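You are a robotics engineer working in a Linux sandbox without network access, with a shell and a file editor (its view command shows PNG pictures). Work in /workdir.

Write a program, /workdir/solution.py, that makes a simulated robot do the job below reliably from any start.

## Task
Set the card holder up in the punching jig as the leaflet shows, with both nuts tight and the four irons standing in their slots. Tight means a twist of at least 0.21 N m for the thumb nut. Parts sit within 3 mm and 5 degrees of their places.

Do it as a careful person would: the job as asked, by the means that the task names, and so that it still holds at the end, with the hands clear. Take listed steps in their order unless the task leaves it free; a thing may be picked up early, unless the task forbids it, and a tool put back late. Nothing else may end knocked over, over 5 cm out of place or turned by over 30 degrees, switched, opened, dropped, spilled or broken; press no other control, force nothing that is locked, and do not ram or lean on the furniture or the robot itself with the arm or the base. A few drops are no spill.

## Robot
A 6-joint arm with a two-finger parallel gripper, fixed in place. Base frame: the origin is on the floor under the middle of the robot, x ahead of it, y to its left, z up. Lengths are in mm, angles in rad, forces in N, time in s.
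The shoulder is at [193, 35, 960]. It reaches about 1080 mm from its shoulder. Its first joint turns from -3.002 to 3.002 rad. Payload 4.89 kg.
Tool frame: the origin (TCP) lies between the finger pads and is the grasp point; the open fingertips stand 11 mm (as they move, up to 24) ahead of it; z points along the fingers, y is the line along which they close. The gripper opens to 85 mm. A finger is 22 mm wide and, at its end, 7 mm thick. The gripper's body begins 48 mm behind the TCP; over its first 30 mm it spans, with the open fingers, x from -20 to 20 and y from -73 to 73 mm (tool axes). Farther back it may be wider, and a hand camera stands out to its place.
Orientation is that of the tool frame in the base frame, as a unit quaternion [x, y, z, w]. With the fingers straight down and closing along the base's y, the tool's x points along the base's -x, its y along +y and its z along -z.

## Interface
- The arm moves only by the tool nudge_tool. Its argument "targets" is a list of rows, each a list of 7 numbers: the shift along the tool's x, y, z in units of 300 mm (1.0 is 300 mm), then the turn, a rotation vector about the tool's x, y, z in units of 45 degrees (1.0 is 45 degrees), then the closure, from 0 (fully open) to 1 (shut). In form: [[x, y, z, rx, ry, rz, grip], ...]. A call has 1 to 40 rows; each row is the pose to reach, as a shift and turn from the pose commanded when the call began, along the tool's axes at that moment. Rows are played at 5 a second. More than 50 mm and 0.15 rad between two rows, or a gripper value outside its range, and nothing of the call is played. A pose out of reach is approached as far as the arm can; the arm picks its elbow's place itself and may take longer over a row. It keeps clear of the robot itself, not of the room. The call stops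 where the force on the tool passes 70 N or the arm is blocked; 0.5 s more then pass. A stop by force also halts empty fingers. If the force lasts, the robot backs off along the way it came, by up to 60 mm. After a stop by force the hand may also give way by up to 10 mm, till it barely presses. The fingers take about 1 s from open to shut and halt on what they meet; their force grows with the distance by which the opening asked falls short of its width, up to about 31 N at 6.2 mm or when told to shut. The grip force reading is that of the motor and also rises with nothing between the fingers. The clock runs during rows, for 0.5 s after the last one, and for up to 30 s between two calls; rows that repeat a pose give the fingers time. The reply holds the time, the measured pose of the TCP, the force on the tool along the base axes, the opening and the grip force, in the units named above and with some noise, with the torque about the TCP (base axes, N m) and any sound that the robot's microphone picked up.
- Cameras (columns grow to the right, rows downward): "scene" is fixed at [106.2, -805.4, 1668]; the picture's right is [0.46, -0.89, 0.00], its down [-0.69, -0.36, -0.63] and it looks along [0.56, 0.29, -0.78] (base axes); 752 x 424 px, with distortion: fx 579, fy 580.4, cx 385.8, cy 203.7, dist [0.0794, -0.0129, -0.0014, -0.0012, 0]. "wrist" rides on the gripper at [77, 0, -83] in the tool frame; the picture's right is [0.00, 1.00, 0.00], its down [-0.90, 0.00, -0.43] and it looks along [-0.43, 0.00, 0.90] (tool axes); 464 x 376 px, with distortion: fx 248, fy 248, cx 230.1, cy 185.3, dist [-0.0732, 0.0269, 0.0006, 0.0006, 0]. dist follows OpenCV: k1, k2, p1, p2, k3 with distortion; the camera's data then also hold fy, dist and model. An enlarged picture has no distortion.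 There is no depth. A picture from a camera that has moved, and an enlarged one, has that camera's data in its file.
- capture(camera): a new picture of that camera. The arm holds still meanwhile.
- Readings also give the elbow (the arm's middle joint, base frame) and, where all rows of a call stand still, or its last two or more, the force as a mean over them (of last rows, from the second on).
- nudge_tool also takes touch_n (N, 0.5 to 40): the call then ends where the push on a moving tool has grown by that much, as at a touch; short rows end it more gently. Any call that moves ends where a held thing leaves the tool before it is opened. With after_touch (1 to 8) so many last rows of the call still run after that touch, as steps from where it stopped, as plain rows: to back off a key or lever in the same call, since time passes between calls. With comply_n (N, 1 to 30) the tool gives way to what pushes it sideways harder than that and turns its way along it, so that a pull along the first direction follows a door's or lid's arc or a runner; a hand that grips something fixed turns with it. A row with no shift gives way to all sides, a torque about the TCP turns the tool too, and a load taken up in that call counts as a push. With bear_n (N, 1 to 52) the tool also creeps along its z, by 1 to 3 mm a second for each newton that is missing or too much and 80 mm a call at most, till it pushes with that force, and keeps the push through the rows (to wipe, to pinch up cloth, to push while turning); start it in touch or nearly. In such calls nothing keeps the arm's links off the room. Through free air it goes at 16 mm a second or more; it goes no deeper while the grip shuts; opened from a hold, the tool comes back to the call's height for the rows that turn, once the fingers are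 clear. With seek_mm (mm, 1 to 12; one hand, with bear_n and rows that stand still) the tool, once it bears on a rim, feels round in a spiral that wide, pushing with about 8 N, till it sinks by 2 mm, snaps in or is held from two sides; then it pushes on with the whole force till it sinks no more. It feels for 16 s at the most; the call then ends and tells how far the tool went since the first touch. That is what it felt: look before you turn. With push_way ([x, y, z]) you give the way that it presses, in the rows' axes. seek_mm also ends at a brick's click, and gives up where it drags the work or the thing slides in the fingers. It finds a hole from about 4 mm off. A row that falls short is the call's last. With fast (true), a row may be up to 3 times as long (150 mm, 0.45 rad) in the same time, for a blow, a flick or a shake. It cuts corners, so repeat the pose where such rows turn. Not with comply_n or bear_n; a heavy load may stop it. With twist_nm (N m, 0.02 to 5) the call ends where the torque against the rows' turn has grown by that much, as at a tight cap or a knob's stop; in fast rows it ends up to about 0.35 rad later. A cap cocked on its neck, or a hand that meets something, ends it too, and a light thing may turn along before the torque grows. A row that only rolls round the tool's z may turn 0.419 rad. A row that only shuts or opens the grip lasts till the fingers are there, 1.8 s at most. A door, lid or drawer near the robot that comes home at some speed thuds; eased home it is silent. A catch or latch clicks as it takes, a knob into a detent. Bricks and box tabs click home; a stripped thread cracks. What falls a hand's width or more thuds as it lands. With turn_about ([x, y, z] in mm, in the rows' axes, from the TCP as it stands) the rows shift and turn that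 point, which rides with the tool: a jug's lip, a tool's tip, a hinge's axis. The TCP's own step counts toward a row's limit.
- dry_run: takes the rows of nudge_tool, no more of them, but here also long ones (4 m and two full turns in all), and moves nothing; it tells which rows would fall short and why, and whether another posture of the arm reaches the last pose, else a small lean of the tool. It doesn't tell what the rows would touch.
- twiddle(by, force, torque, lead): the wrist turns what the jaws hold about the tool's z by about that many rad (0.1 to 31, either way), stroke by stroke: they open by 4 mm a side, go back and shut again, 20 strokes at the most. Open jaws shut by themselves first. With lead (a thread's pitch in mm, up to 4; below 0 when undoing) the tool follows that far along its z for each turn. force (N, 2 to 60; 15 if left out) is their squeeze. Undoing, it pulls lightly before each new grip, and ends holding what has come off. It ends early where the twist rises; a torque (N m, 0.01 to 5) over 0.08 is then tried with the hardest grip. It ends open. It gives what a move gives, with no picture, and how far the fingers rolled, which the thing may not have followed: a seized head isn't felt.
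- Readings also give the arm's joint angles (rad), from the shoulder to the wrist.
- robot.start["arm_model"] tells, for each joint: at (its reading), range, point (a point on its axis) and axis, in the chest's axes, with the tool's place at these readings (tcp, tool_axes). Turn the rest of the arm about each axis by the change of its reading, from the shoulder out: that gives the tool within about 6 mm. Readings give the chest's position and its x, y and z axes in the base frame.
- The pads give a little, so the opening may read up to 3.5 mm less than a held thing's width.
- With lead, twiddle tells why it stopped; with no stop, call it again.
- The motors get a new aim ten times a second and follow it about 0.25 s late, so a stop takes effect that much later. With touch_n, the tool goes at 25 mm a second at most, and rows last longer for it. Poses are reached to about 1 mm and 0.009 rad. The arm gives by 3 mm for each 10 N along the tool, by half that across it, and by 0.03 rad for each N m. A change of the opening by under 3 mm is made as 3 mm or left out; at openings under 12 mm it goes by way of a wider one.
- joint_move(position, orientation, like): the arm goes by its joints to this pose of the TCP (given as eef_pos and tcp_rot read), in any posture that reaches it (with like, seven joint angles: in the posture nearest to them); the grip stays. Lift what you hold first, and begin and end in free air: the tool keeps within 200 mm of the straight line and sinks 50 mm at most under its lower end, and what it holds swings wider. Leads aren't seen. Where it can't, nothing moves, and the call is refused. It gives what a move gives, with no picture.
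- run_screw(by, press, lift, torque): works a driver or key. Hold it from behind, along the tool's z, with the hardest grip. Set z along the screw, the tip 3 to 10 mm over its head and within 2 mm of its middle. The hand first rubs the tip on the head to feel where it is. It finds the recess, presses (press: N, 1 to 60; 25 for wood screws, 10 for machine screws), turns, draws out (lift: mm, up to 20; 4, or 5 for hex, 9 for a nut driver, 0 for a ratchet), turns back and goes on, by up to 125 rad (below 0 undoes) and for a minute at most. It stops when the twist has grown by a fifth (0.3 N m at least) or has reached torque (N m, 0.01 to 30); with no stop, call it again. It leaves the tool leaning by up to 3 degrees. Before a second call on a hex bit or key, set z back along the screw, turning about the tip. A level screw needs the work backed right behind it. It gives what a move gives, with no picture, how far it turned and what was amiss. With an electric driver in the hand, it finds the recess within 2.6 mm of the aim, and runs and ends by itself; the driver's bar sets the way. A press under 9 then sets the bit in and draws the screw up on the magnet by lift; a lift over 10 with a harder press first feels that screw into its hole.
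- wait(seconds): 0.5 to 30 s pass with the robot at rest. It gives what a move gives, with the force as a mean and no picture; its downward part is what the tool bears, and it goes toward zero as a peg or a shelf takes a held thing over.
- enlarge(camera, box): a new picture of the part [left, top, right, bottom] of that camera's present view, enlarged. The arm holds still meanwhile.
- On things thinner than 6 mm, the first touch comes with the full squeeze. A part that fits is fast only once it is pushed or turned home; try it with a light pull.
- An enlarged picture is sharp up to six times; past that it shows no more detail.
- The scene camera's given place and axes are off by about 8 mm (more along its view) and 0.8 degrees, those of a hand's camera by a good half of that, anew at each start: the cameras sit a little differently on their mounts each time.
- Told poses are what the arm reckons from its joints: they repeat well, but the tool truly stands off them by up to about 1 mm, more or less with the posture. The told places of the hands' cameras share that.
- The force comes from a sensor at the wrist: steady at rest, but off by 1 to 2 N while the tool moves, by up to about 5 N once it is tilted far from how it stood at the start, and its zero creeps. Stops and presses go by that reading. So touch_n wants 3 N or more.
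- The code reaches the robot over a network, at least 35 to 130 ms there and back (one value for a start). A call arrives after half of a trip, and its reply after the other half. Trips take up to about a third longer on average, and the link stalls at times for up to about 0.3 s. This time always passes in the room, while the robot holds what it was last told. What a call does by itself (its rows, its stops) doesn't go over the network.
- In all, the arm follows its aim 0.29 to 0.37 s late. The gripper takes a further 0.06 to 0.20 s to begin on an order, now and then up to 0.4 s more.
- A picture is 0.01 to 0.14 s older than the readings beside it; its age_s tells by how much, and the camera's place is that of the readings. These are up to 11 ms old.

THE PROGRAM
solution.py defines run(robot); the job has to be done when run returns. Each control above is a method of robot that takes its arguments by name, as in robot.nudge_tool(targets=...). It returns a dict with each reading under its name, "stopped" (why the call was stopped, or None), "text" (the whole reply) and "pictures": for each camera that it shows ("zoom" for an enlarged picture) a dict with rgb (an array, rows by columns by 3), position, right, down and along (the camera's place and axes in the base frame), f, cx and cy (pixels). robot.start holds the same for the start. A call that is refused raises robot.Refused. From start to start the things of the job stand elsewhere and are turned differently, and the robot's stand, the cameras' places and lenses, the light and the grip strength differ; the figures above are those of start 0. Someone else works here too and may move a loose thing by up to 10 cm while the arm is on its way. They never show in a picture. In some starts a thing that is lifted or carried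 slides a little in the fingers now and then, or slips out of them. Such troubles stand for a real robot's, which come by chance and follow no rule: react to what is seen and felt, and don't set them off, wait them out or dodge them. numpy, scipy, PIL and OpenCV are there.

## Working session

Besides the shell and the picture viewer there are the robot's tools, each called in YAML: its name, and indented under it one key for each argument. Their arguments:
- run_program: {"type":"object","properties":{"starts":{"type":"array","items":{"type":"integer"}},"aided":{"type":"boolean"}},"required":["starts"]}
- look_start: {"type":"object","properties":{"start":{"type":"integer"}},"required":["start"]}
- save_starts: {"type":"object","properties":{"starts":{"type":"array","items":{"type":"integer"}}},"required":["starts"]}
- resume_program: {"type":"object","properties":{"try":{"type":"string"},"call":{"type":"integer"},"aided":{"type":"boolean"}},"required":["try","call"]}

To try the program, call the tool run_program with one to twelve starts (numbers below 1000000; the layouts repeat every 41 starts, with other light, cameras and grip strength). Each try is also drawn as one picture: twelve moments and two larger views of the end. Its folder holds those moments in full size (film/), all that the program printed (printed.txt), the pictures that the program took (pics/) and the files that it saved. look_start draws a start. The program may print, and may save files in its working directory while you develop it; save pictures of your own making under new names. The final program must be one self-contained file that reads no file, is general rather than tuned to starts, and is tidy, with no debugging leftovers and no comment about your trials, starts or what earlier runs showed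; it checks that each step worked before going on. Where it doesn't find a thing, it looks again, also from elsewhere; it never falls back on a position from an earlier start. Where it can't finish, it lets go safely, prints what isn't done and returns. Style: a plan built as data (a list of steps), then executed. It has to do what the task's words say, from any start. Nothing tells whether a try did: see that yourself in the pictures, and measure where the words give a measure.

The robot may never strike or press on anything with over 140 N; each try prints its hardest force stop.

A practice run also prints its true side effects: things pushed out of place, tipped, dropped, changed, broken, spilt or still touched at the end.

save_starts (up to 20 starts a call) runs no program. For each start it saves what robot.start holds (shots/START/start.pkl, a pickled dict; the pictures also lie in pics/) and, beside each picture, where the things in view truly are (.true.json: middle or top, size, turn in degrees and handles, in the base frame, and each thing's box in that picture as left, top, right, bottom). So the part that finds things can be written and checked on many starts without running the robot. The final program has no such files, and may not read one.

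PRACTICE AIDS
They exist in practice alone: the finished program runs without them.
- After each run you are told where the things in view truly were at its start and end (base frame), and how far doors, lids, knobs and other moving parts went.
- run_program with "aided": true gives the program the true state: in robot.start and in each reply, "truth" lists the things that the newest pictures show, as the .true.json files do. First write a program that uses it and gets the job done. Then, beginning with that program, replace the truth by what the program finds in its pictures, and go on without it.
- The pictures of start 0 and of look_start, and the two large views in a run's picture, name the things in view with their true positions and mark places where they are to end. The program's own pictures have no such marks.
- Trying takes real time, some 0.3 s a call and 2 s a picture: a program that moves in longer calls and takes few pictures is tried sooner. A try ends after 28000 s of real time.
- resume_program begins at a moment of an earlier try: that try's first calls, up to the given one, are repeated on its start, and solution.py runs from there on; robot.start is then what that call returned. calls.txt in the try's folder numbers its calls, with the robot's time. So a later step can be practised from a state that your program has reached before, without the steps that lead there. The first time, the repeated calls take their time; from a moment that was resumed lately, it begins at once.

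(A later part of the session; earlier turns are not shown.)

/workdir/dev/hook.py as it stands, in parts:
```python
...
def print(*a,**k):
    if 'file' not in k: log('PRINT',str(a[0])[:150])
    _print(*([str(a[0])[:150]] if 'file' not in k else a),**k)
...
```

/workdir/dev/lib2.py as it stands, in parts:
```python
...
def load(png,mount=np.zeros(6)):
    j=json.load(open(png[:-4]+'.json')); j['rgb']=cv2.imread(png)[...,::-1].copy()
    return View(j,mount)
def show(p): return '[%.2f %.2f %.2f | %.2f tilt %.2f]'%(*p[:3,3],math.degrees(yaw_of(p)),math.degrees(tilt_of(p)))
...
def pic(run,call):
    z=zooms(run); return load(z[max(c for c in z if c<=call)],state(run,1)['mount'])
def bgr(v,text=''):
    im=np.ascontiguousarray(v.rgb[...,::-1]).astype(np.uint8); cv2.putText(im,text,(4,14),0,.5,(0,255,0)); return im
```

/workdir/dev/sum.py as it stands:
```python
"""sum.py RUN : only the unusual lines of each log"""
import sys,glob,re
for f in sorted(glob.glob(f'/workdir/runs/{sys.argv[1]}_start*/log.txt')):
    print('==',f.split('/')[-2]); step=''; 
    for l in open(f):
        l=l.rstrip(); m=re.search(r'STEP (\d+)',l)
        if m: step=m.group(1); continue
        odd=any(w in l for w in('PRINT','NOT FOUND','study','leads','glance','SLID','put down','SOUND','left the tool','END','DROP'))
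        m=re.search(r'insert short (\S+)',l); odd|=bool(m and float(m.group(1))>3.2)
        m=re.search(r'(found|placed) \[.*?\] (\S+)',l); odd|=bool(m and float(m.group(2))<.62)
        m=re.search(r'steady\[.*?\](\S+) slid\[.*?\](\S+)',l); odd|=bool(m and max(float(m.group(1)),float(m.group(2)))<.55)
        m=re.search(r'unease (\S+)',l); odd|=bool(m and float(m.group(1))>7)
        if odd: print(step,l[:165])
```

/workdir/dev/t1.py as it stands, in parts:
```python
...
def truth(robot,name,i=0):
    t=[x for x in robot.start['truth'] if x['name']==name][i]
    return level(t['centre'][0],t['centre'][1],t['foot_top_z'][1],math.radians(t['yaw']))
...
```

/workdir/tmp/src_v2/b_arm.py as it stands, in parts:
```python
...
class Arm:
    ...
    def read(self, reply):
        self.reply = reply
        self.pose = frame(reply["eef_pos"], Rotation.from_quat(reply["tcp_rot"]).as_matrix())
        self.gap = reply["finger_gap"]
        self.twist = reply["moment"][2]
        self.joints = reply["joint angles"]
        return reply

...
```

run_program:
  starts: [10,15,16,17,19,41]
  aided: true

```text
start 10: the program ran to its end; ended at 1024 s after 455 calls; force stops 0; side effects: none; picture: runs/030_start10/film.png
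truly, at the start (base frame, mm): punching jig middle [670.0, -10.0, 775.0], turned -90.0 degrees; punching pad middle [610.0, 433.0, 760.0], turned -96.0 degrees; tan back panel middle [593.0, 309.0, 764.0], turned -100.0 degrees; brown pocket panel middle [575.0, 185.0, 764.0], turned -95.0 degrees; clear guide plate middle [627.0, -238.0, 779.0], turned -94.0 degrees; fibre washer middle [556.0, -188.0, 765.0], turned -94.0 degrees; fibre washer middle [552.0, -238.0, 765.0], turned -94.0 degrees; narrow stitching iron middle [538.0, -378.0, 807.0], turned -94.0 degrees; narrow stitching iron middle [545.0, -288.0, 807.0], turned -94.0 degrees; wide stitching iron middle [535.0, -422.0, 807.0], turned -94.0 degrees; wide stitching iron middle [541.0, -333.0, 807.0], turned -94.0 degrees; thumb nut middle [624.0, -359.0, 770.0], turned -94.0 degrees; thumb nut middle [620.0, -418.0, 770.0], turned -94.0 degrees; iron tray middle [592.0, -306.0, 765.0], turned -94.0 degrees
truly, at the end (base frame, mm): punching jig middle [670.0, -10.0, 775.0], turned -90.0 degrees; punching pad middle [670.0, -10.0, 769.0], turned 90.0 degrees; tan back panel middle [670.0, -10.0, 775.0], turned 90.0 degrees; brown pocket panel middle [655.0, -9.0, 777.0], turned -90.0 degrees; clear guide plate middle [670.0, -10.0, 798.0], turned -90.0 degrees; fibre washer middle [656.0, 45.0, 785.0], turned -20.0 degrees; fibre washer middle [548.0, -238.0, 765.0], turned -93.0 degrees; narrow stitching iron middle [536.0, -377.0, 807.0], turned -93.0 degrees; narrow stitching iron middle [688.0, 37.0, 828.0], turned 0.0 degrees; wide stitching iron middle [533.0, -422.0, 807.0], turned -93.0 degrees; wide stitching iron middle [643.0, 6.0, 830.0], turned -90.0 degrees; thumb nut middle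 [656.0, 45.0, 803.0], turned -9.0 degrees; thumb nut middle [656.0, -65.0, 799.0], turned 65.0 degrees; leather tray middle [593.0, 309.0, 756.0], turned -98.0 degrees; tape backing scrap middle [938.0, -101.0, 750.0], its own corners [[922.0, -99.0, 750.0], [923.0, -108.0, 750.0], [952.0, -103.0, 750.0], [950.0, -96.0, 750.0]], 100% lying open; leather card holder middle [956.0, 118.0, 751.0], turned -69.0 degrees
lay the punching pad: the arm stopped: stopped in row 4: the held thing left the tool; the commanded pose is now the measured one
lay the left fibre washer: the arm stopped: INJECTED: the held thing left the tool
start the left thumb nut: the arm stopped: INJECTED: the held thing left the tool
start the right thumb nut: the arm stopped: INJECTED: the held thing left the tool
stand the left narrow stitching iron: the arm stopped: INJECTED: the held thing left the tool
stand the left wide stitching iron: the wide stitching iron has left the fingers

start 15: the program did not end by itself; ended at 1109 s after 464 calls; force stops 0; side effects: jig iron b is still touched; picture: runs/030_start15/film.png
truly, at the start (base frame, mm): punching jig middle [670.0, -260.0, 775.0], turned -90.0 degrees; punching pad middle [596.0, 164.0, 760.0], turned -92.0 degrees; tan back panel middle [588.0, 39.0, 764.0], turned -96.0 degrees; brown pocket panel middle [580.0, -85.0, 764.0], turned -91.0 degrees; clear guide plate middle [605.0, -453.0, 779.0], turned -88.0 degrees; fibre washer middle [528.0, -411.0, 765.0], turned -88.0 degrees; fibre washer middle [530.0, -461.0, 765.0], turned -88.0 degrees; narrow stitching iron middle [532.0, -601.0, 807.0], turned -88.0 degrees; narrow stitching iron middle [528.0, -511.0, 807.0], turned -88.0 degrees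; wide stitching iron middle [534.0, -646.0, 807.0], turned -88.0 degrees; wide stitching iron middle [530.0, -556.0, 807.0], turned -88.0 degrees; thumb nut middle [615.0, -573.0, 770.0], turned -88.0 degrees; thumb nut middle [618.0, -633.0, 770.0], turned -88.0 degrees
truly, at the end (base frame, mm): punching jig middle [670.0, -260.0, 775.0], turned -90.0 degrees; tan back panel middle [670.0, -260.0, 775.0], turned -90.0 degrees; brown pocket panel middle [655.0, -261.0, 777.0], turned -90.0 degrees; clear guide plate middle [670.0, -261.0, 798.0], turned -90.0 degrees; fibre washer middle [529.0, -461.0, 765.0], turned -87.0 degrees; narrow stitching iron middle [531.0, -601.0, 807.0], turned -87.0 degrees; narrow stitching iron middle [688.0, -217.0, 890.0], turned 180.0 degrees; wide stitching iron middle [533.0, -646.0, 807.0], turned -87.0 degrees; wide stitching iron middle [529.0, -556.0, 807.0], turned -87.0 degrees; thumb nut middle [656.0, -206.0, 803.0], turned -122.0 degrees; thumb nut middle [656.0, -315.0, 799.0], turned -94.0 degrees; leather tray middle [588.0, 39.0, 756.0], turned -94.0 degrees; leather card holder middle [956.0, -132.0, 751.0], turned -69.0 degrees; clear ruler middle [950.0, -38.0, 752.0], turned 151.0 degrees; pencil middle [974.0, -338.0, 754.0], turned -176.0 degrees; four-prong pricking iron middle [1021.0, -239.0, 752.0], turned -37.0 degrees
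lay the left fibre washer: the fibre washer has left the fingers
start the left thumb nut: the arm stopped: INJECTED: the held thing left the tool
start the right thumb nut: the arm stopped: INJECTED: the held thing left the tool
start the right thumb nut: the fingers met something on their way down
stand the left narrow stitching iron: the arm stopped: INJECTED: the held thing left the tool

start 16: the program ran to its end; ended at 1106 s after 484 calls; force stops 0; side effects: none; picture: runs/030_start16/film.png
truly, at the start (base frame, mm): punching jig middle [693.0, 325.0, 775.0], turned -45.0 degrees; punching pad middle [305.0, 593.0, 760.0], turned -43.0 degrees; tan back panel middle [394.0, 505.0, 764.0], turned -47.0 degrees; brown pocket panel middle [482.0, 417.0, 764.0], turned -42.0 degrees; clear guide plate middle [798.0, 140.0, 779.0], turned -48.0 degrees; fibre washer middle [712.0, 124.0, 765.0], turned -48.0 degrees; fibre washer middle [746.0, 86.0, 765.0], turned -48.0 degrees; narrow stitching iron middle [836.0, -21.0, 807.0], turned -48.0 degrees; narrow stitching iron middle [776.0, 46.0, 807.0], turned -48.0 degrees; wide stitching iron middle [866.0, -54.0, 807.0], turned -48.0 degrees; wide stitching iron middle [806.0, 13.0, 807.0], turned -48.0 degrees; thumb nut middle [882.0, 54.0, 770.0], turned -48.0 degrees; thumb nut middle [922.0, 9.0, 770.0], turned -48.0 degrees; iron tray middle [823.0, 68.0, 765.0], turned -48.0 degrees
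truly, at the end (base frame, mm): punching jig middle [693.0, 325.0, 775.0], turned -45.0 degrees; punching pad middle [694.0, 325.0, 769.0], turned 135.0 degrees; tan back panel middle [694.0, 325.0, 775.0], turned -45.0 degrees; brown pocket panel middle [683.0, 315.0, 777.0], turned -45.0 degrees; clear guide plate middle [693.0, 325.0, 798.0], turned -45.0 degrees; fibre washer middle [645.0, 354.0, 785.0], turned -27.0 degrees; fibre washer middle [745.0, 85.0, 765.0], turned -48.0 degrees; narrow stitching iron middle [836.0, -20.0, 807.0], turned -48.0 degrees; narrow stitching iron middle [675.0, 370.0, 828.0], turned 45.0 degrees; wide stitching iron middle [866.0, -55.0, 807.0], turned -48.0 degrees; wide stitching iron middle [661.0, 315.0, 830.0], turned -45.0 degrees; thumb nut middle [644.0, 354.0, 803.0], turned 89.0 degrees; thumb nut middle [722.0, 277.0, 799.0], turned 178.0 degrees; leather tray middle [394.0, 505.0, 756.0], turned -45.0 degrees; tape backing scrap middle [947.0, 450.0, 750.0], its own corners [[934.0, 440.0, 750.0], [941.0, 435.0, 750.0], [958.0, 459.0, 750.0], [952.0, 462.0, 750.0]], 100% lying open; leather card holder middle [805.0, 617.0, 751.0], turned -24.0 degrees
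lay the left fibre washer: the arm stopped: INJECTED: the held thing left the tool
start the left thumb nut: the arm stopped: INJECTED: the held thing left the tool
start the right thumb nut: the arm stopped: INJECTED: the held thing left the tool
start the right thumb nut: the fingers met something on their way down
stand the left narrow stitching iron: the arm stopped: INJECTED: the held thing left the tool
stand the left wide stitching iron: the arm stopped: INJECTED: the held thing left the tool

start 17: the program ran to its end; ended at 1002 s after 581 calls; force stops 0; side effects: none; picture: runs/030_start17/film.png
truly, at the start (base frame, mm): punching jig middle [665.0, -220.0, 775.0], turned -34.0 degrees; punching pad middle [591.0, 250.0, 760.0], turned -92.0 degrees; tan back panel middle [582.0, 125.0, 764.0], turned -96.0 degrees; brown pocket panel middle [573.0, 1.0, 764.0], turned -91.0 degrees; clear guide plate middle [566.0, -433.0, 779.0], turned -92.0 degrees; fibre washer middle [492.0, -386.0, 765.0], turned -92.0 degrees; fibre washer middle [490.0, -435.0, 765.0], turned -92.0 degrees; narrow stitching iron middle [481.0, -575.0, 807.0], turned -92.0 degrees; narrow stitching iron middle [485.0, -485.0, 807.0], turned -92.0 degrees; wide stitching iron middle [480.0, -620.0, 807.0], turned -92.0 degrees; wide stitching iron middle [483.0, -530.0, 807.0], turned -92.0 degrees; thumb nut middle [566.0, -553.0, 770.0], turned -92.0 degrees; thumb nut middle [564.0, -613.0, 770.0], turned -92.0 degrees; leather tray middle [582.0, 125.0, 756.0], turned -94.0 degrees; clear ruler middle [900.0, 12.0, 752.0], turned 151.0 degrees; lining cloth middle [902.0, 144.0, 756.0], its own corners [[740.0, 326.0, 750.0], [711.0, 170.0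, 750.0], [972.0, -38.0, 751.0], [1067.0, 165.0, 756.0]], 100% lying open
truly, at the end (base frame, mm): punching jig middle [665.0, -220.0, 775.0], turned -34.0 degrees; punching pad middle [665.0, -220.0, 769.0], turned 146.0 degrees; tan back panel middle [665.0, -219.0, 775.0], turned -34.0 degrees; brown pocket panel middle [657.0, -232.0, 777.0], turned -34.0 degrees; clear guide plate middle [665.0, -220.0, 798.0], turned -34.0 degrees; fibre washer middle [490.0, -435.0, 765.0], turned -92.0 degrees; narrow stitching iron middle [481.0, -575.0, 807.0], turned -92.0 degrees; narrow stitching iron middle [639.0, -179.0, 828.0], turned -124.0 degrees; wide stitching iron middle [480.0, -620.0, 807.0], turned -92.0 degrees; wide stitching iron middle [637.0, -232.0, 830.0], turned -34.0 degrees; thumb nut middle [612.0, -201.0, 803.0], turned 5.0 degrees; thumb nut middle [626.0, -510.0, 764.0], turned -27.0 degrees; tape backing scrap middle [888.0, -301.0, 750.0], its own corners [[872.0, -299.0, 750.0], [873.0, -308.0, 750.0], [902.0, -303.0, 750.0], [900.0, -296.0, 750.0]], 100% lying open; pencil middle [924.0, -288.0, 754.0], turned -176.0 degrees; leather card holder middle [906.0, -82.0, 751.0], turned -69.0 degrees; mallet middle [881.0, -396.0, 757.0], turned -177.0 degrees
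lay the left fibre washer: the fibre washer has left the fingers
start the left thumb nut: the arm stopped: INJECTED: the held thing left the tool
start the right thumb nut: the arm stopped: INJECTED: the held thing left the tool
start the right thumb nut: the fingers met something on their way down
start the right thumb nut: the fingers met something on their way down
start the right thumb nut: the fingers met something on their way down
start the right thumb nut: the fingers met something on their way down
start the right thumb nut: the fingers met something on their way down
screw down the right thumb nut: the nut is not on its stud
screw down the right thumb nut: the nut is not on its stud
screw down the right thumb nut: the nut is not on its stud
screw down the right thumb nut: the nut is not on its stud
screw down the right thumb nut: the nut is not on its stud
screw down the right thumb nut: the nut is not on its stud
stand the left narrow stitching iron: the arm stopped: INJECTED: the held thing left the tool
stand the left wide stitching iron: the wide stitching iron has left the fingers

start 19: the program ran to its end; ended at 962 s after 356 calls; force stops 0; side effects: none; picture: runs/030_start19/film.png
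truly, at the start (base frame, mm): punching jig middle [216.0, 714.0, 775.0], turned -110.0 degrees; punching pad middle [-219.0, 573.0, 760.0], turned 17.0 degrees; tan back panel middle [-98.0, 605.0, 764.0], turned 13.0 degrees; brown pocket panel middle [23.0, 637.0, 764.0], turned 18.0 degrees; clear guide plate middle [403.0, 628.0, 779.0], turned -2.0 degrees; fibre washer middle [355.0, 555.0, 765.0], turned -2.0 degrees; fibre washer middle [405.0, 553.0, 765.0], turned -2.0 degrees; narrow stitching iron middle [545.0, 543.0, 807.0], turned -2.0 degrees; narrow stitching iron middle [455.0, 547.0, 807.0], turned -2.0 degrees; wide stitching iron middle [590.0, 541.0, 807.0], turned -2.0 degrees; wide stitching iron middle [500.0, 545.0, 807.0], turned -2.0 degrees; thumb nut middle [523.0, 628.0, 770.0], turned -2.0 degrees; thumb nut middle [583.0, 626.0, 770.0], turned -2.0 degrees; leather tray middle [-98.0, 605.0, 756.0], turned 15.0 degrees
truly, at the end (base frame, mm): punching jig middle [216.0, 714.0, 775.0], turned -110.0 degrees; punching pad middle [217.0, 714.0, 769.0], turned 70.0 degrees; tan back panel middle [216.0, 714.0, 775.0], turned 70.0 degrees; brown pocket panel middle [203.0, 718.0, 777.0], turned -109.0 degrees; clear guide plate middle [217.0, 713.0, 798.0], turned -110.0 degrees; fibre washer middle [221.0, 770.0, 785.0], turned -49.0 degrees; fibre washer middle [405.0, 552.0, 765.0], turned -2.0 degrees; narrow stitching iron middle [545.0, 542.0, 807.0], turned -2.0 degrees; narrow stitching iron middle [250.0, 751.0, 828.0], turned -20.0 degrees; wide stitching iron middle [590.0, 540.0, 807.0], turned -2.0 degrees; wide stitching iron middle [193.0, 739.0, 830.0], turned 70.0 degrees; thumb nut middle [221.0, 770.0, 803.0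], turned -43.0 degrees; thumb nut middle [185.0, 667.0, 799.0], turned -18.0 degrees; leather card holder middle [82.0, 956.0, 751.0], turned 21.0 degrees; tape backing scrap middle [301.0, 938.0, 750.0], its own corners [[299.0, 922.0, 750.0], [308.0, 923.0, 750.0], [303.0, 952.0, 750.0], [296.0, 950.0, 750.0]], 100% lying open; pencil middle [288.0, 974.0, 754.0], turned -86.0 degrees
lay the left fibre washer: the arm stopped: INJECTED: the held thing left the tool
start the left thumb nut: the arm stopped: INJECTED: the held thing left the tool
start the right thumb nut: the arm stopped: INJECTED: the held thing left the tool
stand the left narrow stitching iron: the arm stopped: INJECTED: the held thing left the tool
stand the left wide stitching iron: the arm stopped: INJECTED: the held thing left the tool

start 41: the program ran to its end; ended at 1204 s after 506 calls; force stops 0; side effects: none; picture: runs/030_start41/film.png
truly, at the start (base frame, mm): punching jig middle [775.0, -340.0, 775.0], turned -5.0 degrees; punching pad middle [693.0, 76.0, 760.0], turned -98.0 degrees; tan back panel middle [671.0, -47.0, 764.0], turned -102.0 degrees; brown pocket panel middle [649.0, -170.0, 764.0], turned -97.0 degrees; clear guide plate middle [650.0, -535.0, 779.0], turned -87.0 degrees; fibre washer middle [573.0, -493.0, 765.0], turned -87.0 degrees; fibre washer middle [576.0, -543.0, 765.0], turned -87.0 degrees; narrow stitching iron middle [578.0, -683.0, 807.0], turned -87.0 degrees; narrow stitching iron middle [574.0, -593.0, 807.0], turned -87.0 degrees; wide stitching iron middle [580.0, -728.0, 807.0], turned -87.0 degrees; wide stitching iron middle [576.0, -638.0, 807.0], turned -87.0 degrees; thumb nut middle [661.0, -654.0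, 770.0], turned -87.0 degrees; thumb nut middle [664.0, -714.0, 770.0], turned -87.0 degrees; leather tray middle [671.0, -47.0, 756.0], turned -100.0 degrees
truly, at the end (base frame, mm): punching jig middle [775.0, -340.0, 775.0], turned -5.0 degrees; punching pad middle [775.0, -340.0, 769.0], turned 175.0 degrees; tan back panel middle [775.0, -340.0, 775.0], turned -5.0 degrees; brown pocket panel middle [774.0, -353.0, 777.0], turned -5.0 degrees; clear guide plate middle [775.0, -340.0, 798.0], turned -6.0 degrees; fibre washer middle [719.0, -349.0, 785.0], turned -143.0 degrees; fibre washer middle [575.0, -543.0, 765.0], turned -87.0 degrees; narrow stitching iron middle [577.0, -683.0, 807.0], turned -87.0 degrees; narrow stitching iron middle [731.0, -317.0, 828.0], turned -96.0 degrees; wide stitching iron middle [579.0, -728.0, 807.0], turned -87.0 degrees; wide stitching iron middle [757.0, -367.0, 830.0], turned -6.0 degrees; thumb nut middle [719.0, -349.0, 803.0], turned -101.0 degrees; thumb nut middle [828.0, -359.0, 799.0], turned 175.0 degrees; tape backing scrap middle [988.0, -451.0, 750.0], its own corners [[972.0, -449.0, 750.0], [973.0, -458.0, 750.0], [1002.0, -453.0, 750.0], [1000.0, -446.0, 750.0]], 100% lying open; pencil middle [1024.0, -438.0, 754.0], turned -176.0 degrees; iron tray middle [623.0, -606.0, 765.0], turned -87.0 degrees
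lay the left fibre washer: the fibre washer has left the fingers
start the left thumb nut: the arm stopped: INJECTED: the held thing left the tool
start the left thumb nut: the fingers met something on their way down
start the right thumb nut: the arm stopped: INJECTED: the held thing left the tool
stand the left narrow stitching iron: the arm stopped: INJECTED: the held thing left the tool
stand the left wide stitching iron: the arm stopped: INJECTED: the held thing left the tool
```

```bash
cd /workdir && python3 dev/sum.py 030 | cut -c1-170; tail -5 runs/030_start15/printed.txt; tail -8 runs/030_start15/log.txt; tail -3 runs/030_start15/calls.txt
```

```text
== 030_start10
1  52   80s    STOP nudge_tool stopped in row 4: the held thing left the tool; the commanded pose is  [609.4, 431.5, 830.0]
1  52   80s PRINT lay the punching pad: the arm stopped: stopped in row 4: the held thing left the tool; the commanded pose is now the measured one
1  60   91s  study [609.3 431.6 764.9 y-96.0 t0.0] -> OK [600.3 427.5 764.6 y-77.4 t0.9] 0.76 T[0.7 1.4 0.4] y-1 t0
3 125  197s  insert short 6.8 [0.3 0.3] [0.4, 0.2, 0.4]
4 151  233s  glance punching jig 0.32 [0.1 0.1 0.0 y-0.0 t0.0]
4 160  246s DROP at row 15
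5 175  270s    STOP nudge_tool INJECTED: the held thing left the tool [643.2, -8.2, 853.8]
5 175  270s PRINT lay the left fibre washer: the arm stopped: INJECTED: the held thing left the tool
5 183  276s  leads 599,-115,t0
5 189  283s  study [598.8 -115.0 761.7 y0.0 t0.0] -> OK [599.6 -117.3 754.6 y-6.5 t3.4] 1.00 T[ 1.5  0.2 -0.6] y-6 t180
5 212  316s DROP at row 21
7 225  338s    STOP nudge_tool INJECTED: the held thing left the tool [666.4, -6.4, 872.4]
7 225  338s PRINT start the left thumb nut: the arm stopped: INJECTED: the held thing left the tool
7 232  342s  leads 672,-112,t0 672,-112,t0 683,-124,t73 678,-117,t180
7 238  350s  study [672.4 -111.8 788.7 y0.0 t0.0] -> OK [674.6 -115.2 781.0 y9.2 t1.5] 0.78 T[ 1.2  0.5 -0. ] y-58 t0
8 290  570s DROP at row 11
9 301  589s    STOP nudge_tool INJECTED: the held thing left the tool [650.7, -314.8, 857.1]
9 301  589s PRINT start the right thumb nut: the arm stopped: INJECTED: the held thing left the tool
9 308  594s  leads 617,-417,t0 618,-423,t180
9 314  601s  study [617.5 -416.7 788.7 y0.0 t0.0] -> OK [618.2 -417.8 785.3 y-8.0 t1.7] 0.86 T[ 1.4 -0.2  0.6] y-88 t0
10 378  905s DROP at row 7
13 387  922s    STOP nudge_tool INJECTED: the held thing left the tool [542.8, -288.0, 939.4]
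13 387  922s PRINT stand the left narrow stitching iron: the arm stopped: INJECTED: the held thing left the tool
13 395  931s  study [543.0 -287.6 860.1 y-94.4 t0.0] -> OK [539.2 -287.7 860.6 y-94.4 t2.4] 0.90 T[ 1.6 -0.  -0.6] y0 t3
13 408  953s  held SLID steady[-2.8 0.5 -0.0 y-0.0 t1.1]1.00 slid[0.0 0.5 -3.5 y0.0 t0.4]1.00 gap 8.1 T[0.6 1.1 1.4] y-0 t0
13 422  974s DROP at row 37
15 435  995s  held SLID steady[-1.4 -0.1 -0.0 y0.0 t0.7]0.81 slid[-0.0 -0.1 -1.8 y0.0 t0.1]0.83 gap 8.1 T[0.4 1.4 1.7] y-0 t0
15 446 1011s    STOP nudge_tool INJECTED: the held thing left the tool [641.3, 4.8, 902.4]
15 446 1011s PRINT stand the left wide stitching iron: the wide stitching iron has left the fingers
15 454 1021s  study [640.6 5.2 882.7 y-89.8 t0.0] -> OK [643.8 5.3 883.1 y-89.0 t1.6] 0.77 T[ 0.7  0.8 -1.2] y-1 t2
15 455 1024s END real 1179s
== 030_start15
4 116  189s  glance punching jig 0.45 [1.0 -0.1 0.0 y-0.1 t0.0]
4 126  205s DROP at row 33
5 144  232s    STOP nudge_tool INJECTED: the held thing left the tool [655.0, -205.8, 818.2]
5 144  232s PRINT lay the left fibre washer: the fibre washer has left the fingers
5 152  242s  study [655.3 -206.1 787.7 y0.1 t0.0] -> OK [656.2 -206.4 787.6 y-3.8 t3.1] 0.97 T[-0.2  0.3 -0.6] y-27 t0
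5 152  242s DROP at row 19
7 163  262s    STOP nudge_tool INJECTED: the held thing left the tool [664.6, -278.9, 872.7]
7 163  262s PRINT start the left thumb nut: the arm stopped: INJECTED: the held thing left the tool
7 170  267s  leads 716,-392,t180 718,-393,t73 708,-379,t0
7 176  275s  study [716.0 -391.5 758.2 y180.0 t180.0] -> OK [718.2 -394.2 748.9 y170.5 t179.2] 0.76 T[0.  1.2 0.6] y64 t180
7 176  275s  grasp unease 109.2 lean 0.45 wrist -0.7
7 176  275s  grasp unease 11.8 lean 0.60 wrist -0.7
7 193  316s  put down [579.6 165.5 768.5 y177.1 t100.4]
7 199  323s  study [579.6 165.5 768.5 y177.1 t100.4] -> OK [589.7 159.6 771.3 y3.4 t74.4] 0.62 T[ 0.4  0.6 -0.1] y-85 t72
7 214  352s  put down [594.8 164.4 786.3 y-3.8 t0.0]
7 220  358s  study [594.8 164.4 786.3 y-3.8 t0.0] -> OK [593.7 164.3 786.4 y-9.0 t3.1] 0.81 T[-0.6  0.7 -0.4] y-69 t0
7 232  378s  glance punching jig 0.55 [0.6 0.2 40.1 y0.0 t0.0]
8 268  572s DROP at row 20
9 280  595s    STOP nudge_tool INJECTED: the held thing left the tool [656.0, -315.7, 857.4]
9 280  595s PRINT start the right thumb nut: the arm stopped: INJECTED: the held thing left the tool
9 289  606s  study [656.1 -316.4 827.0 y0.6 t0.0] -> no [677.5 -305.9 817.5 y0.8 t7.1] 0.19 T[-23.2 100.8   0.3] y54 t0
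9 295  609s  leads 661,-199,t0 661,-199,t0 739,-413,t180 741,-415,t73 667,-195,t180 659,-200,t180
9 301  617s  study [660.5 -199.1 789.2 y0.0 t0.0] -> OK [655.0 -206.0 818.0 y-8.0 t2.9] 0.85 T[ 0.2  0.1 -0. ] y63 t0
9 308  627s  study [738.8 -413.4 758.2 y180.0 t180.0] -> OK [742.4 -416.7 748.9 y-175.7 t179.3] 0.72 T[-0.2  0.7  0.6] y56 t180
9 308  627s  grasp unease 110.0 lean 0.30 wrist 0.2
9 308  627s  grasp unease 12.8 lean 0.60 wrist 0.5
9 315  648s PRINT start the right thumb nut: the fingers met something on their way down
9 326  665s  study [742.4 -416.7 748.9 y-175.7 t179.3] -> OK [742.2 -416.3 749.7 y179.4 t178.9] 0.76 T[ 0.   0.4 -0.2] y61 t180
9 326  665s  grasp unease 110.0 lean 0.30 wrist -0.3
9 326  665s  grasp unease 12.8 lean 0.45 wrist 1.1
9 344  713s  put down [579.5 165.0 767.9 y176.3 t100.2]
9 350  720s  study [579.5 165.0 767.9 y176.3 t100.2] -> OK [589.4 170.7 770.2 y-9.6 t74.4] 0.67 T[-0.1  0.9  1. ] y73 t73
9 365  750s  put down [595.1 164.1 785.9 y-3.4 t0.1]
9 371  757s  study [595.1 164.1 785.9 y-3.4 t0.1] -> OK [595.0 163.4 786.2 y-11.3 t1.6] 0.91 T[ 0.6  0.5 -0.3] y52 t0
10 427 1046s DROP at row 13
13 437 1065s    STOP nudge_tool INJECTED: the held thing left the tool [613.0, -395.6, 940.1]
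13 437 1065s PRINT stand the left narrow stitching iron: the arm stopped: INJECTED: the held thing left the tool
13 444 1070s  leads 593,-494,t90 717,-255,t90 719,-254,t90 669,-346,t90 718,-289,t90 719,-279,t90
13 450 1080s  study [644.5 -486.9 762.2 y-81.9 t90.0] -> OK [644.5 -487.2 759.7 y-84.6 t94.9] 0.53 T[ 0.6  0.1 -1.2] y1 t94
13 450 1080s  grasp unease 10.2 lean 0.45 wrist -0.8
13 463 1108s  glance punching jig 0.53 [-1.7 0.0 40.1 y0.1 t0.0]
== 030_start16
4 118  191s  glance punching jig 0.26 [0.7 0.7 0.0 y-0.1 t0.0]
4 129  208s DROP at row 13
5 140  226s    STOP nudge_tool INJECTED: the held thing left the tool [676.7, 279.1, 852.3]
5 140  226s PRINT lay the left fibre washer: the arm stopped: INJECTED: the held thing left the tool
5 147  231s  leads 707,164,t0 759,314,t0
5 153  238s  study [707.2 164.0 761.3 y0.0 t0.0] -> OK [706.8 163.7 764.5 y2.9 t2.9] 1.00 T[ 0.3  1.4 -0.5] y-39 t0
5 183  282s DROP at row 25
7 195  304s    STOP nudge_tool INJECTED: the held thing left the tool [644.3, 353.0, 871.3]
7 195  304s PRINT start the left thumb nut: the arm stopped: INJECTED: the held thing left the tool
7 203  313s  study [643.8 353.0 826.1 y45.1 t0.0] -> OK [669.8 340.8 813.9 y47.3 t2.3] 0.83 T[-0.3  1.   0.1] y-31 t0
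7 203  313s  grasp unease 22.8 lean 0.25 wrist 1.4
7 216  335s  glance punching jig 0.59 [1.3 0.6 40.1 y-0.3 t0.0]
8 254  529s DROP at row 6
9 264  546s    STOP nudge_tool INJECTED: the held thing left the tool [921.4, 8.5, 856.4]
9 264  546s PRINT start the right thumb nut: the arm stopped: INJECTED: the held thing left the tool
9 272  555s  study [921.5 8.9 785.5 y-48.2 t0.0] -> no [922.0 22.8 824.1 y-51.8 t13.6] 0.10 T[-32.8 -59.5 -38.6] y27 t180
9 278  558s  leads 888,-34,t180 886,-30,t0
9 286  568s  study [888.2 -33.8 757.3 y180.0 t180.0] -> OK [890.1 -33.9 752.6 y179.1 t178.7] 0.72 T[-0.8  0.7  1.9] y-24 t180
9 286  568s  grasp unease 120.6 lean 0.30 wrist 2.4
9 286  568s  grasp unease 24.1 lean 0.30 wrist 2.4
9 293  585s PRINT start the right thumb nut: the fingers met something on their way down
9 304  601s  study [890.1 -33.9 752.6 y179.1 t178.7] -> OK [890.1 -33.8 752.8 y170.3 t178.5] 0.75 T[-0.7  0.7  1.7] y-15 t180
9 304  601s  grasp unease 121.7 lean 0.30 wrist 2.0
9 304  601s  grasp unease 25.2 lean 0.30 wrist 2.0
9 323  649s  put down [294.5 580.2 766.9 y-135.2 t100.2]
9 329  656s  study [294.5 580.2 766.9 y-135.2 t100.2] -> OK [300.3 589.4 770.6 y41.4 t75.7] 0.62 T[-0.4  0.6  0.3] y-87 t73
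9 344  684s  put down [304.8 590.7 786.1 y45.2 t0.1]
9 350  691s  study [304.8 590.7 786.1 y45.2 t0.1] -> OK [303.9 589.9 785.4 y50.0 t2.0] 0.69 T[0.1 0.6 0.6] y89 t0
10 417  999s DROP at row 5
13 425 1016s    STOP nudge_tool INJECTED: the held thing left the tool [775.4, 46.7, 889.3]
13 425 1016s PRINT stand the left narrow stitching iron: the arm stopped: INJECTED: the held thing left the tool
13 433 1025s  study [776.3 46.7 859.5 y-48.4 t0.0] -> OK [778.4 47.9 859.0 y-46.8 t1.4] 0.96 T[-0.3  0.9  0.9] y-0 t1
13 458 1065s DROP at row 29
15 475 1092s    STOP nudge_tool INJECTED: the held thing left the tool [663.2, 316.3, 918.4]
15 475 1092s PRINT stand the left wide stitching iron: the arm stopped: INJECTED: the held thing left the tool
15 483 1102s  study [662.4 315.7 882.3 y-44.7 t0.0] -> OK [659.5 312.4 881.6 y-45.0 t3.0] 0.96 T[-0.6  0.8  0.3] y0 t3
15 484 1106s END real 1210s
== 030_start17
4 127  199s DROP at row 33
5 143  226s    STOP nudge_tool INJECTED: the held thing left the tool [612.8, -201.1, 827.4]
5 143  226s PRINT lay the left fibre washer: the fibre washer has left the fingers
5 151  236s  study [612.1 -200.7 787.5 y56.1 t0.0] -> OK [612.8 -201.3 788.5 y51.8 t5.2] 0.85 T[-0.6 -0.7 -1.5] y-25 t0
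5 151  236s DROP at row 13
7 163  256s    STOP nudge_tool INJECTED: the held thing left the tool [607.3, -424.2, 857.1]
7 163  256s PRINT start the left thumb nut: the arm stopped: INJECTED: the held thing left the tool
7 170  261s  leads 582,-513,t0 582,-521,t180
7 176  269s  study [581.8 -513.5 789.0 y0.0 t0.0] -> OK [582.1 -514.9 786.8 y0.7 t1.6] 0.86 T[-0.3  0.2 -0.8] y-82 t0
8 235  489s DROP at row 16
9 247  511s    STOP nudge_tool INJECTED: the held thing left the tool [663.5, -429.2, 865.0]
9 247  511s PRINT start the right thumb nut: the arm stopped: INJECTED: the held thing left the tool
9 254  516s  leads 625,-508,t73
9 260  524s  study [632.1 -494.6 774.5 y-116.9 t73.3] -> OK [633.8 -495.5 764.6 y82.8 t90.8] 0.80 T[-0.7 -0.7 -0.9] y70 t90
9 260  524s  grasp unease 31.4 lean 1.05 wrist -1.8
9 260  524s  grasp unease 30.7 lean 1.05 wrist -1.8
9 267  541s PRINT start the right thumb nut: the fingers met something on their way down
9 279  559s  study [633.8 -495.5 764.6 y82.8 t90.8] -> OK [633.7 -495.7 764.8 y85.2 t90.4] 0.63 T[-0.8 -0.5 -0.9] y68 t90
9 279  559s  grasp unease 32.3 lean 1.05 wrist -1.9
9 279  559s  grasp unease 31.5 lean 0.45 wrist 1.3
9 285  573s PRINT start the right thumb nut: the fingers met something on their way down
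9 295  586s  study [633.7 -495.7 764.8 y85.2 t90.4] -> OK [633.9 -495.7 763.2 y81.5 t90.9] 0.81 T[-1.  -0.4  0.6] y72 t90
9 295  586s  grasp unease 33.7 lean 1.05 wrist -1.9
9 295  586s  grasp unease 30.9 lean 0.45 wrist 1.2
9 303  602s PRINT start the right thumb nut: the fingers met something on their way down
9 313  616s  study [633.9 -495.7 763.2 y81.5 t90.9] -> OK [633.6 -495.5 765.9 y-136.3 t89.2] 0.65 T[-0.6 -0.7 -1.6] y-71 t90
9 313  616s  grasp unease 30.5 lean 1.05 wrist -1.8
9 313  616s  grasp unease 29.9 lean 1.05 wrist -1.8
9 320  634s PRINT start the right thumb nut: the fingers met something on their way down
9 331  651s  study [633.6 -495.5 765.9 y-136.3 t89.2] -> OK [633.5 -495.3 765.3 y-160.5 t89.6] 0.65 T[-0.5 -0.9 -1.2] y-46 t90
9 331  651s  grasp unease 31.3 lean 1.05 wrist -1.9
9 331  651s  grasp unease 30.6 lean 1.05 wrist -1.9
9 338  669s PRINT start the right thumb nut: the fingers met something on their way down
9 340  672s PRINT FAILED STEP
10 346  681s PRINT screw down the right thumb nut: the nut is not on its stud
10 351  686s PRINT screw down the right thumb nut: the nut is not on its stud
10 356  692s PRINT screw down the right thumb nut: the nut is not on its stud
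10 361  697s PRINT screw down the right thumb nut: the nut is not on its stud
10 366  702s PRINT screw down the right thumb nut: the nut is not on its stud
10 371  708s PRINT screw down the right thumb nut: the nut is not on its stud
10 373  711s PRINT FAILED STEP
10 374  713s DROP at row 29
13 384  736s    STOP nudge_tool INJECTED: the held thing left the tool [637.0, -182.1, 939.8]
13 384  736s PRINT stand the left narrow stitching iron: the arm stopped: INJECTED: the held thing left the tool
13 392  746s  study [638.2 -177.2 881.0 y55.9 t0.0] -> no [626.8 -168.3 848.0 y61.2 t6.4] 0.36 T[-7.2 41.7  3.7] y-36 t92
13 398  751s  leads 613,-125,t90 614,-123,t90 630,-117,t90 705,-205,t90 631,-114,t90 703,-210,t90
13 404  759s  study [660.7 -104.1 765.0 y-156.7 t90.0] -> OK [662.2 -102.1 754.3 y31.4 t92.3] 0.72 T[ 0.5  0.8 -0.4] y-6 t92
13 418  787s  held SLID steady[-8.3 -0.8 -1.4 y-0.0 t3.1]0.58 slid[0.3 -0.4 -0.9 y-0.0 t1.4]0.57 gap 8.0 T[ 0.  -0.6  1.2] y0 t0
13 425  800s  insert short 26.1 [-0.  -0.2] [-0.1, -0.1, 1.3]
13 434  808s  held SLID steady[2.7 0.1 0.2 y-0.0 t2.0]0.72 slid[0.0 0.1 -0.2 y-0.0 t0.1]0.75 gap 8.0 T[ 0.1 -1.1  0.3] y1 t5
13 442  822s  insert short 26.0 [ 0.  -0.4] [-0.6, -0.7, 2.0]
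13 457  840s  insert short 25.9 [-0.5  0.1] [-0.6, -0.5, 2.2]
13 469  854s  insert short 26.6 [-0.3  0. ] [-0.6, -0.2, 2.2]
13 485  874s  insert short 26.0 [-0.2 -0. ] [-0.6, -0.7, 1.7]
13 501  893s  insert short 26.3 [-0.2  0.1] [-1.2, -0.2, 1.5]
13 514  908s  insert short 25.8 [ 0.1 -0.2] [-1.0, 0.3, 1.7]
13 530  927s  insert short 26.4 [-0.5 -0.4] [-0.8, -0.2, 1.7]
13 537  933s  held SLID steady[1.7 -0.2 -0.0 y0.0 t0.1]0.74 slid[-0.3 -0.1 -0.3 y0.0 t1.8]0.75 gap 8.0 T[ 0.2 -1.1 -0.1] y1 t8
13 553  962s DROP at row 35
15 572  990s    STOP nudge_tool INJECTED: the held thing left the tool [636.6, -234.0, 911.4]
15 572  990s PRINT stand the left wide stitching iron: the wide stitching iron has left the fingers
15 580  999s  study [637.1 -233.7 883.0 y-34.1 t0.0] -> OK [637.0 -230.4 884.1 y-33.6 t2.0] 0.92 T[-0.1  0.3 -1.2] y-0 t2
15 581 1002s END real 998s
== 030_start19
4 120  200s  glance punching jig 0.29 [-0.4 0.5 0.0 y0.4 t0.0]
4 133  220s DROP at row 24
5 146  243s    STOP nudge_tool INJECTED: the held thing left the tool [221.0, 769.6, 837.6]
5 146  243s PRINT lay the left fibre washer: the arm stopped: INJECTED: the held thing left the tool
5 154  254s  study [221.5 769.2 786.8 y-20.1 t0.0] -> OK [220.9 769.4 787.3 y-29.1 t3.6] 0.87 T[ 0.1  0.7 -0.3] y-20 t0
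5 154  254s DROP at row 26
7 167  278s    STOP nudge_tool INJECTED: the held thing left the tool [221.4, 769.8, 856.6]
7 167  278s PRINT start the left thumb nut: the arm stopped: INJECTED: the held thing left the tool
7 175  289s  study [221.5 769.2 826.1 y-20.1 t0.0] -> OK [221.2 769.2 825.3 y-17.3 t0.7] 0.85 T[-0.4  0.7  0.7] y-18 t0
8 205  491s DROP at row 16
9 217  513s    STOP nudge_tool INJECTED: the held thing left the tool [364.9, 675.8, 871.3]
9 217  513s PRINT start the right thumb nut: the arm stopped: INJECTED: the held thing left the tool
9 225  520s  leads 494,652,t0 504,654,t180
9 231  528s  study [494.0 652.3 788.3 y0.0 t0.0] -> OK [496.2 653.3 784.8 y-5.6 t2.8] 0.82 T[ 0.7 -0.1  1.2] y1 t0
10 293  854s DROP at row 11
13 302  872s    STOP nudge_tool INJECTED: the held thing left the tool [452.8, 546.4, 937.8]
13 302  872s PRINT stand the left narrow stitching iron: the arm stopped: INJECTED: the held thing left the tool
13 310  882s  study [452.8 546.2 859.4 y-2.6 t0.0] -> OK [454.2 547.6 860.0 y-1.4 t0.1] 0.94 T[0.8 0.4 0. ] y0 t0
13 335  924s DROP at row 29
15 347  949s    STOP nudge_tool INJECTED: the held thing left the tool [193.7, 737.9, 992.9]
15 347  949s    SOUND heard: thud
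15 347  949s PRINT stand the left wide stitching iron: the arm stopped: INJECTED: the held thing left the tool
15 355  958s  study [195.5 737.0 882.3 y-109.5 t0.0] -> OK [189.1 739.8 881.5 y-109.0 t4.7] 0.92 T[-0.3  0.1  0.3] y-1 t5
15 356  962s END real 1121s
== 030_start41
3  96  161s  insert short 3.3 [-0.2  0.2] [0.0, -0.5, 0.6]
3  99  164s  placed [0.2 0.0 -0.5 y0.7 t0.0] 0.51 T[-0.6  0.4 -0.2] y0 t5
4 126  207s  insert short 7.7 [ 0.2 -0.1] [-0.2, 0.5, 0.7]
4 131  211s  held SLID steady[-0.9 -1.8 -0.2 y-1.7 t1.2]0.33 slid[0.0 0.2 -5.5 y-3.6 t2.3]0.89 gap 19.8 T[ 0.1 -0.4 -4.7] y-0 t2
4 143  232s DROP at row 24
5 156  254s  glance punching jig 0.70 [0.3 -1.1 40.1 y-0.5 t0.0]
5 159  257s    STOP nudge_tool INJECTED: the held thing left the tool [720.9, -349.0, 827.4]
5 159  257s PRINT lay the left fibre washer: the fibre washer has left the fingers
5 167  267s  study [720.3 -349.7 787.7 y85.0 t0.0] -> OK [719.8 -349.9 788.5 y75.3 t3.3] 0.87 T[-0.7 -0.1 -1.5] y-38 t0
5 167  267s DROP at row 16
7 178  287s    STOP nudge_tool INJECTED: the held thing left the tool [717.9, -423.2, 856.8]
7 178  287s PRINT start the left thumb nut: the arm stopped: INJECTED: the held thing left the tool
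7 185  293s  leads 779,-515,t180 781,-518,t73
7 193  304s  study [779.2 -515.1 758.2 y180.0 t180.0] -> OK [782.3 -518.7 750.5 y-176.9 t178.7] 0.74 T[ 0.1  0.6 -1. ] y45 t180
7 193  304s  grasp unease 109.6 lean 0.15 wrist 0.1
7 193  304s  grasp unease 12.4 lean 0.60 wrist -0.7
7 199  321s PRINT start the left thumb nut: the fingers met something on their way down
7 210  336s  study [782.3 -518.7 750.5 y-176.9 t178.7] -> OK [782.2 -518.8 750.0 y-177.1 t179.5] 0.78 T[-0.1  0.8 -0.5] y45 t180
7 210  336s  grasp unease 109.6 lean 0.15 wrist 0.7
7 210  336s  grasp unease 12.0 lean 0.60 wrist 1.0
7 229  385s  put down [676.4 77.8 768.1 y169.9 t100.1]
7 235  392s  study [676.4 77.8 768.1 y169.9 t100.1] -> OK [685.9 74.6 771.1 y-8.5 t74.9] 0.70 T[-0.8  0.3 -0.1] y61 t72
7 250  420s  put down [691.6 75.3 785.8 y-10.0 t0.1]
7 256  426s  study [691.6 75.3 785.8 y-10.0 t0.1] -> OK [690.9 74.4 786.3 y-9.8 t2.8] 0.81 T[-0.7 -0.2 -0.3] y27 t0
8 313  668s DROP at row 22
9 325  690s    STOP nudge_tool INJECTED: the held thing left the tool [802.1, -458.5, 926.6]
9 325  690s    SOUND heard: thud
9 325  690s PRINT start the right thumb nut: the arm stopped: INJECTED: the held thing left the tool
9 333  697s  leads 717,-343,t0 730,-487,t73 732,-483,t180
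9 339  704s  study [717.1 -343.4 789.2 y0.0 t0.0] -> OK [719.2 -348.6 819.3 y-4.4 t1.3] 0.85 T[-0.5 -0.5 -1.3] y81 t0
9 345  712s  study [733.4 -472.3 774.7 y-103.1 t73.3] -> OK [734.8 -473.4 767.9 y-109.8 t74.6] 0.70 T[ 0.1  0.5 -1.8] y77 t72
9 345  712s  grasp unease 13.4 lean 0.90 wrist -1.9
9 345  712s  grasp unease 12.7 lean 0.60 wrist -1.9
9 362  751s  put down [691.9 75.0 787.8 y-10.0 t0.1]
9 368  758s  study [691.9 75.0 787.8 y-10.0 t0.1] -> OK [696.4 73.1 786.6 y-11.7 t2.2] 0.87 T[-1.  -0.  -0.6] y48 t0
9 381  780s  glance punching jig 0.39 [-1.5 0.4 40.1 y0.8 t0.0]
9 382  780s  held  steady[-0.3 0.0 -0.1 y0.0 t0.5]0.44 slid[0.0 0.0 -1.3 y0.0 t0.9]0.53 gap 27.4 T[-0.4 -0.4 -3.8] y46 t2
10 396  798s  glance punching jig 0.42 [1.6 0.4 40.1 y-1.5 t0.0]
10 439 1096s DROP at row 30
13 454 1122s    STOP nudge_tool INJECTED: the held thing left the tool [731.5, -316.6, 919.7]
13 454 1122s PRINT stand the left narrow stitching iron: the arm stopped: INJECTED: the held thing left the tool
13 462 1132s  study [732.0 -317.2 881.2 y84.9 t0.0] -> OK [731.1 -316.7 882.2 y84.3 t0.2] 0.87 T[-0.1 -0.4 -1.2] y-0 t0
13 462 1132s DROP at row 3
15 471 1150s    STOP nudge_tool INJECTED: the held thing left the tool [576.0, -639.8, 890.3]
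15 471 1150s PRINT stand the left wide stitching iron: the arm stopped: INJECTED: the held thing left the tool
15 479 1160s  study [575.7 -639.7 860.4 y-87.1 t0.0] -> OK [575.4 -638.7 860.8 y-87.0 t0.8] 0.91 T[-0.2  0.7 -0.8] y-0 t1
15 490 1180s  glance punching jig 0.65 [0.1 0.5 40.1 y-0.5 t0.0]
15 491 1180s  held SLID steady[-1.7 0.3 -0.0 y-0.0 t0.6]0.90 slid[0.1 0.2 -2.1 y0.0 t0.6]0.84 gap 8.0 T[-1.4  0.3  1.3] y-0 t0
15 506 1204s END real 1325s
lay the left fibre washer: the fibre washer has left the fingers
start the left thumb nut: the arm stopped: INJECTED: the held thing left the tool
start the right thumb nut: the arm stopped: INJECTED: the held thing left the tool
start the right thumb nut: the fingers met something on their way down
stand the left narrow stitching iron: the arm stopped: INJECTED: the held thing left the tool
431 1052s  found [527.2 -510.5 860.3 y-87.6 t0.0] 0.98 T[ 0.8 -0.5 -0.3] y-0 t1
437 1065s    STOP nudge_tool INJECTED: the held thing left the tool [613.0, -395.6, 940.1]
437 1065s PRINT stand the left narrow stitching iron: the arm stopped: INJECTED: the held thing left the tool
444 1070s  leads 593,-494,t90 717,-255,t90 719,-254,t90 669,-346,t90 718,-289,t90 719,-279,t90
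450 1080s  study [644.5 -486.9 762.2 y-81.9 t90.0] -> OK [644.5 -487.2 759.7 y-84.6 t94.9] 0.53 T[ 0.6  0.1 -1.2] y1 t94
450 1080s  grasp unease 10.2 lean 0.45 wrist -0.8
452 1088s  found [644.5 -487.2 759.7 y-84.6 t94.9] 0.98 T[ 0.6  0.1 -1.2] y1 t94
463 1108s  glance punching jig 0.53 [-1.7 0.0 40.1 y0.1 t0.0]
462 1108.5 s nudge_tool
463 1108.6 s enlarge
464 1108.9 s enlarge
```

```bash
cd /workdir && ls -la --time-style=full-iso runs/030_start15 | head -30; ls -la --time-style=full-iso runs/030_start41/log.txt; cat > dev/x2.py <<'EOF'
exec(open('/workdir/dev/lib2.py').read())
run='030_start15'
v=pic(run,464); print(show(v.camera), v.camera[:3,2])
tr=[]
f=open(f'runs/{run}/truth.pkl','rb')
while True:
    try: tr.append(pickle.load(f))
    except EOFError: break
for t in tr[-1][1]:
    if 'narrow' in t['name']: print(t)
ims=[bgr(pic(run,c),str(c)) for c in (450,463,464)]
cv2.imwrite('tmp/x.png',np.hstack([cv2.resize(i,(580,470)) for i in ims]))
EOF
python3 dev/x2.py
```

```text
total 1920
drwxr-xr-x  4 agent agent    4096 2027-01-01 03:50:15.411567810 +0000 .
drwxr-xr-x 75 agent agent    4096 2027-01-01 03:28:52.933900305 +0000 ..
-rw-r--r--  1 agent agent   10228 1970-01-01 00:00:00.000000000 +0000 calls.txt
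drwxr-xr-x  2 agent agent    4096 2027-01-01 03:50:15.265954392 +0000 film
-rw-r--r--  1 agent agent 1446003 1970-01-01 00:00:00.000000000 +0000 film.png
-rw-r--r--  1 agent agent    7950 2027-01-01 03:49:42.761953021 +0000 log.txt
drwxr-xr-x  2 agent agent   12288 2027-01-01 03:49:43.433021408 +0000 pics
-rw-r--r--  1 agent agent     395 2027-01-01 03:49:05.733951459 +0000 printed.txt
-rw-r--r--  1 agent agent   82334 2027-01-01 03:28:42.494811375 +0000 solution.py
-rw-r--r--  1 agent agent    1824 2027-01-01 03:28:43.969124650 +0000 state0.pkl
-rw-r--r--  1 agent agent   14603 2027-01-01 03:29:24.277148510 +0000 state1.pkl
-rw-r--r--  1 agent agent   13589 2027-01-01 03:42:39.659140951 +0000 state10.pkl
-rw-r--r--  1 agent agent   13589 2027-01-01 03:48:52.087207392 +0000 state13.pkl
-rw-r--r--  1 agent agent   14430 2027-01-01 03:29:56.349685470 +0000 state2.pkl
-rw-r--r--  1 agent agent   14264 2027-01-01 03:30:32.359330386 +0000 state3.pkl
-rw-r--r--  1 agent agent   14097 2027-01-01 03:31:11.631934426 +0000 state4.pkl
-rw-r--r--  1 agent agent   14089 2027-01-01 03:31:48.042259069 +0000 state5.pkl
-rw-r--r--  1 agent agent   13929 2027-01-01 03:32:32.009909545 +0000 state7.pkl
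-rw-r--r--  1 agent agent   13755 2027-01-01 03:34:39.339261490 +0000 state8.pkl
-rw-r--r--  1 agent agent   13756 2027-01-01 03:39:18.610753130 +0000 state9.pkl
-rw-r--r--  1 agent agent  205197 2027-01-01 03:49:43.441953049 +0000 truth.pkl
-rw-r--r-- 1 agent agent 8614 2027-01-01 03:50:59.249956247 +0000 runs/030_start41/log.txt
[688.98 -84.59 876.91 | 0.07 tilt 85.67] [ 0.00103774 -0.99713916  0.07558056]
{'name': 'narrow stitching iron', 'centre': [531.0, -601.0, 807.0], 'size': [14.0, 8.0, 105.0], 'yaw': -87.0, 'tilt': 1, 'foot_top_z': [755.0, 860.0]}
{'name': 'narrow stitching iron', 'centre': [688.0, -217.0, 890.0], 'size': [14.0, 8.0, 105.0], 'yaw': 180.0, 'tilt': 1, 'foot_top_z': [838.0, 943.0]}
```

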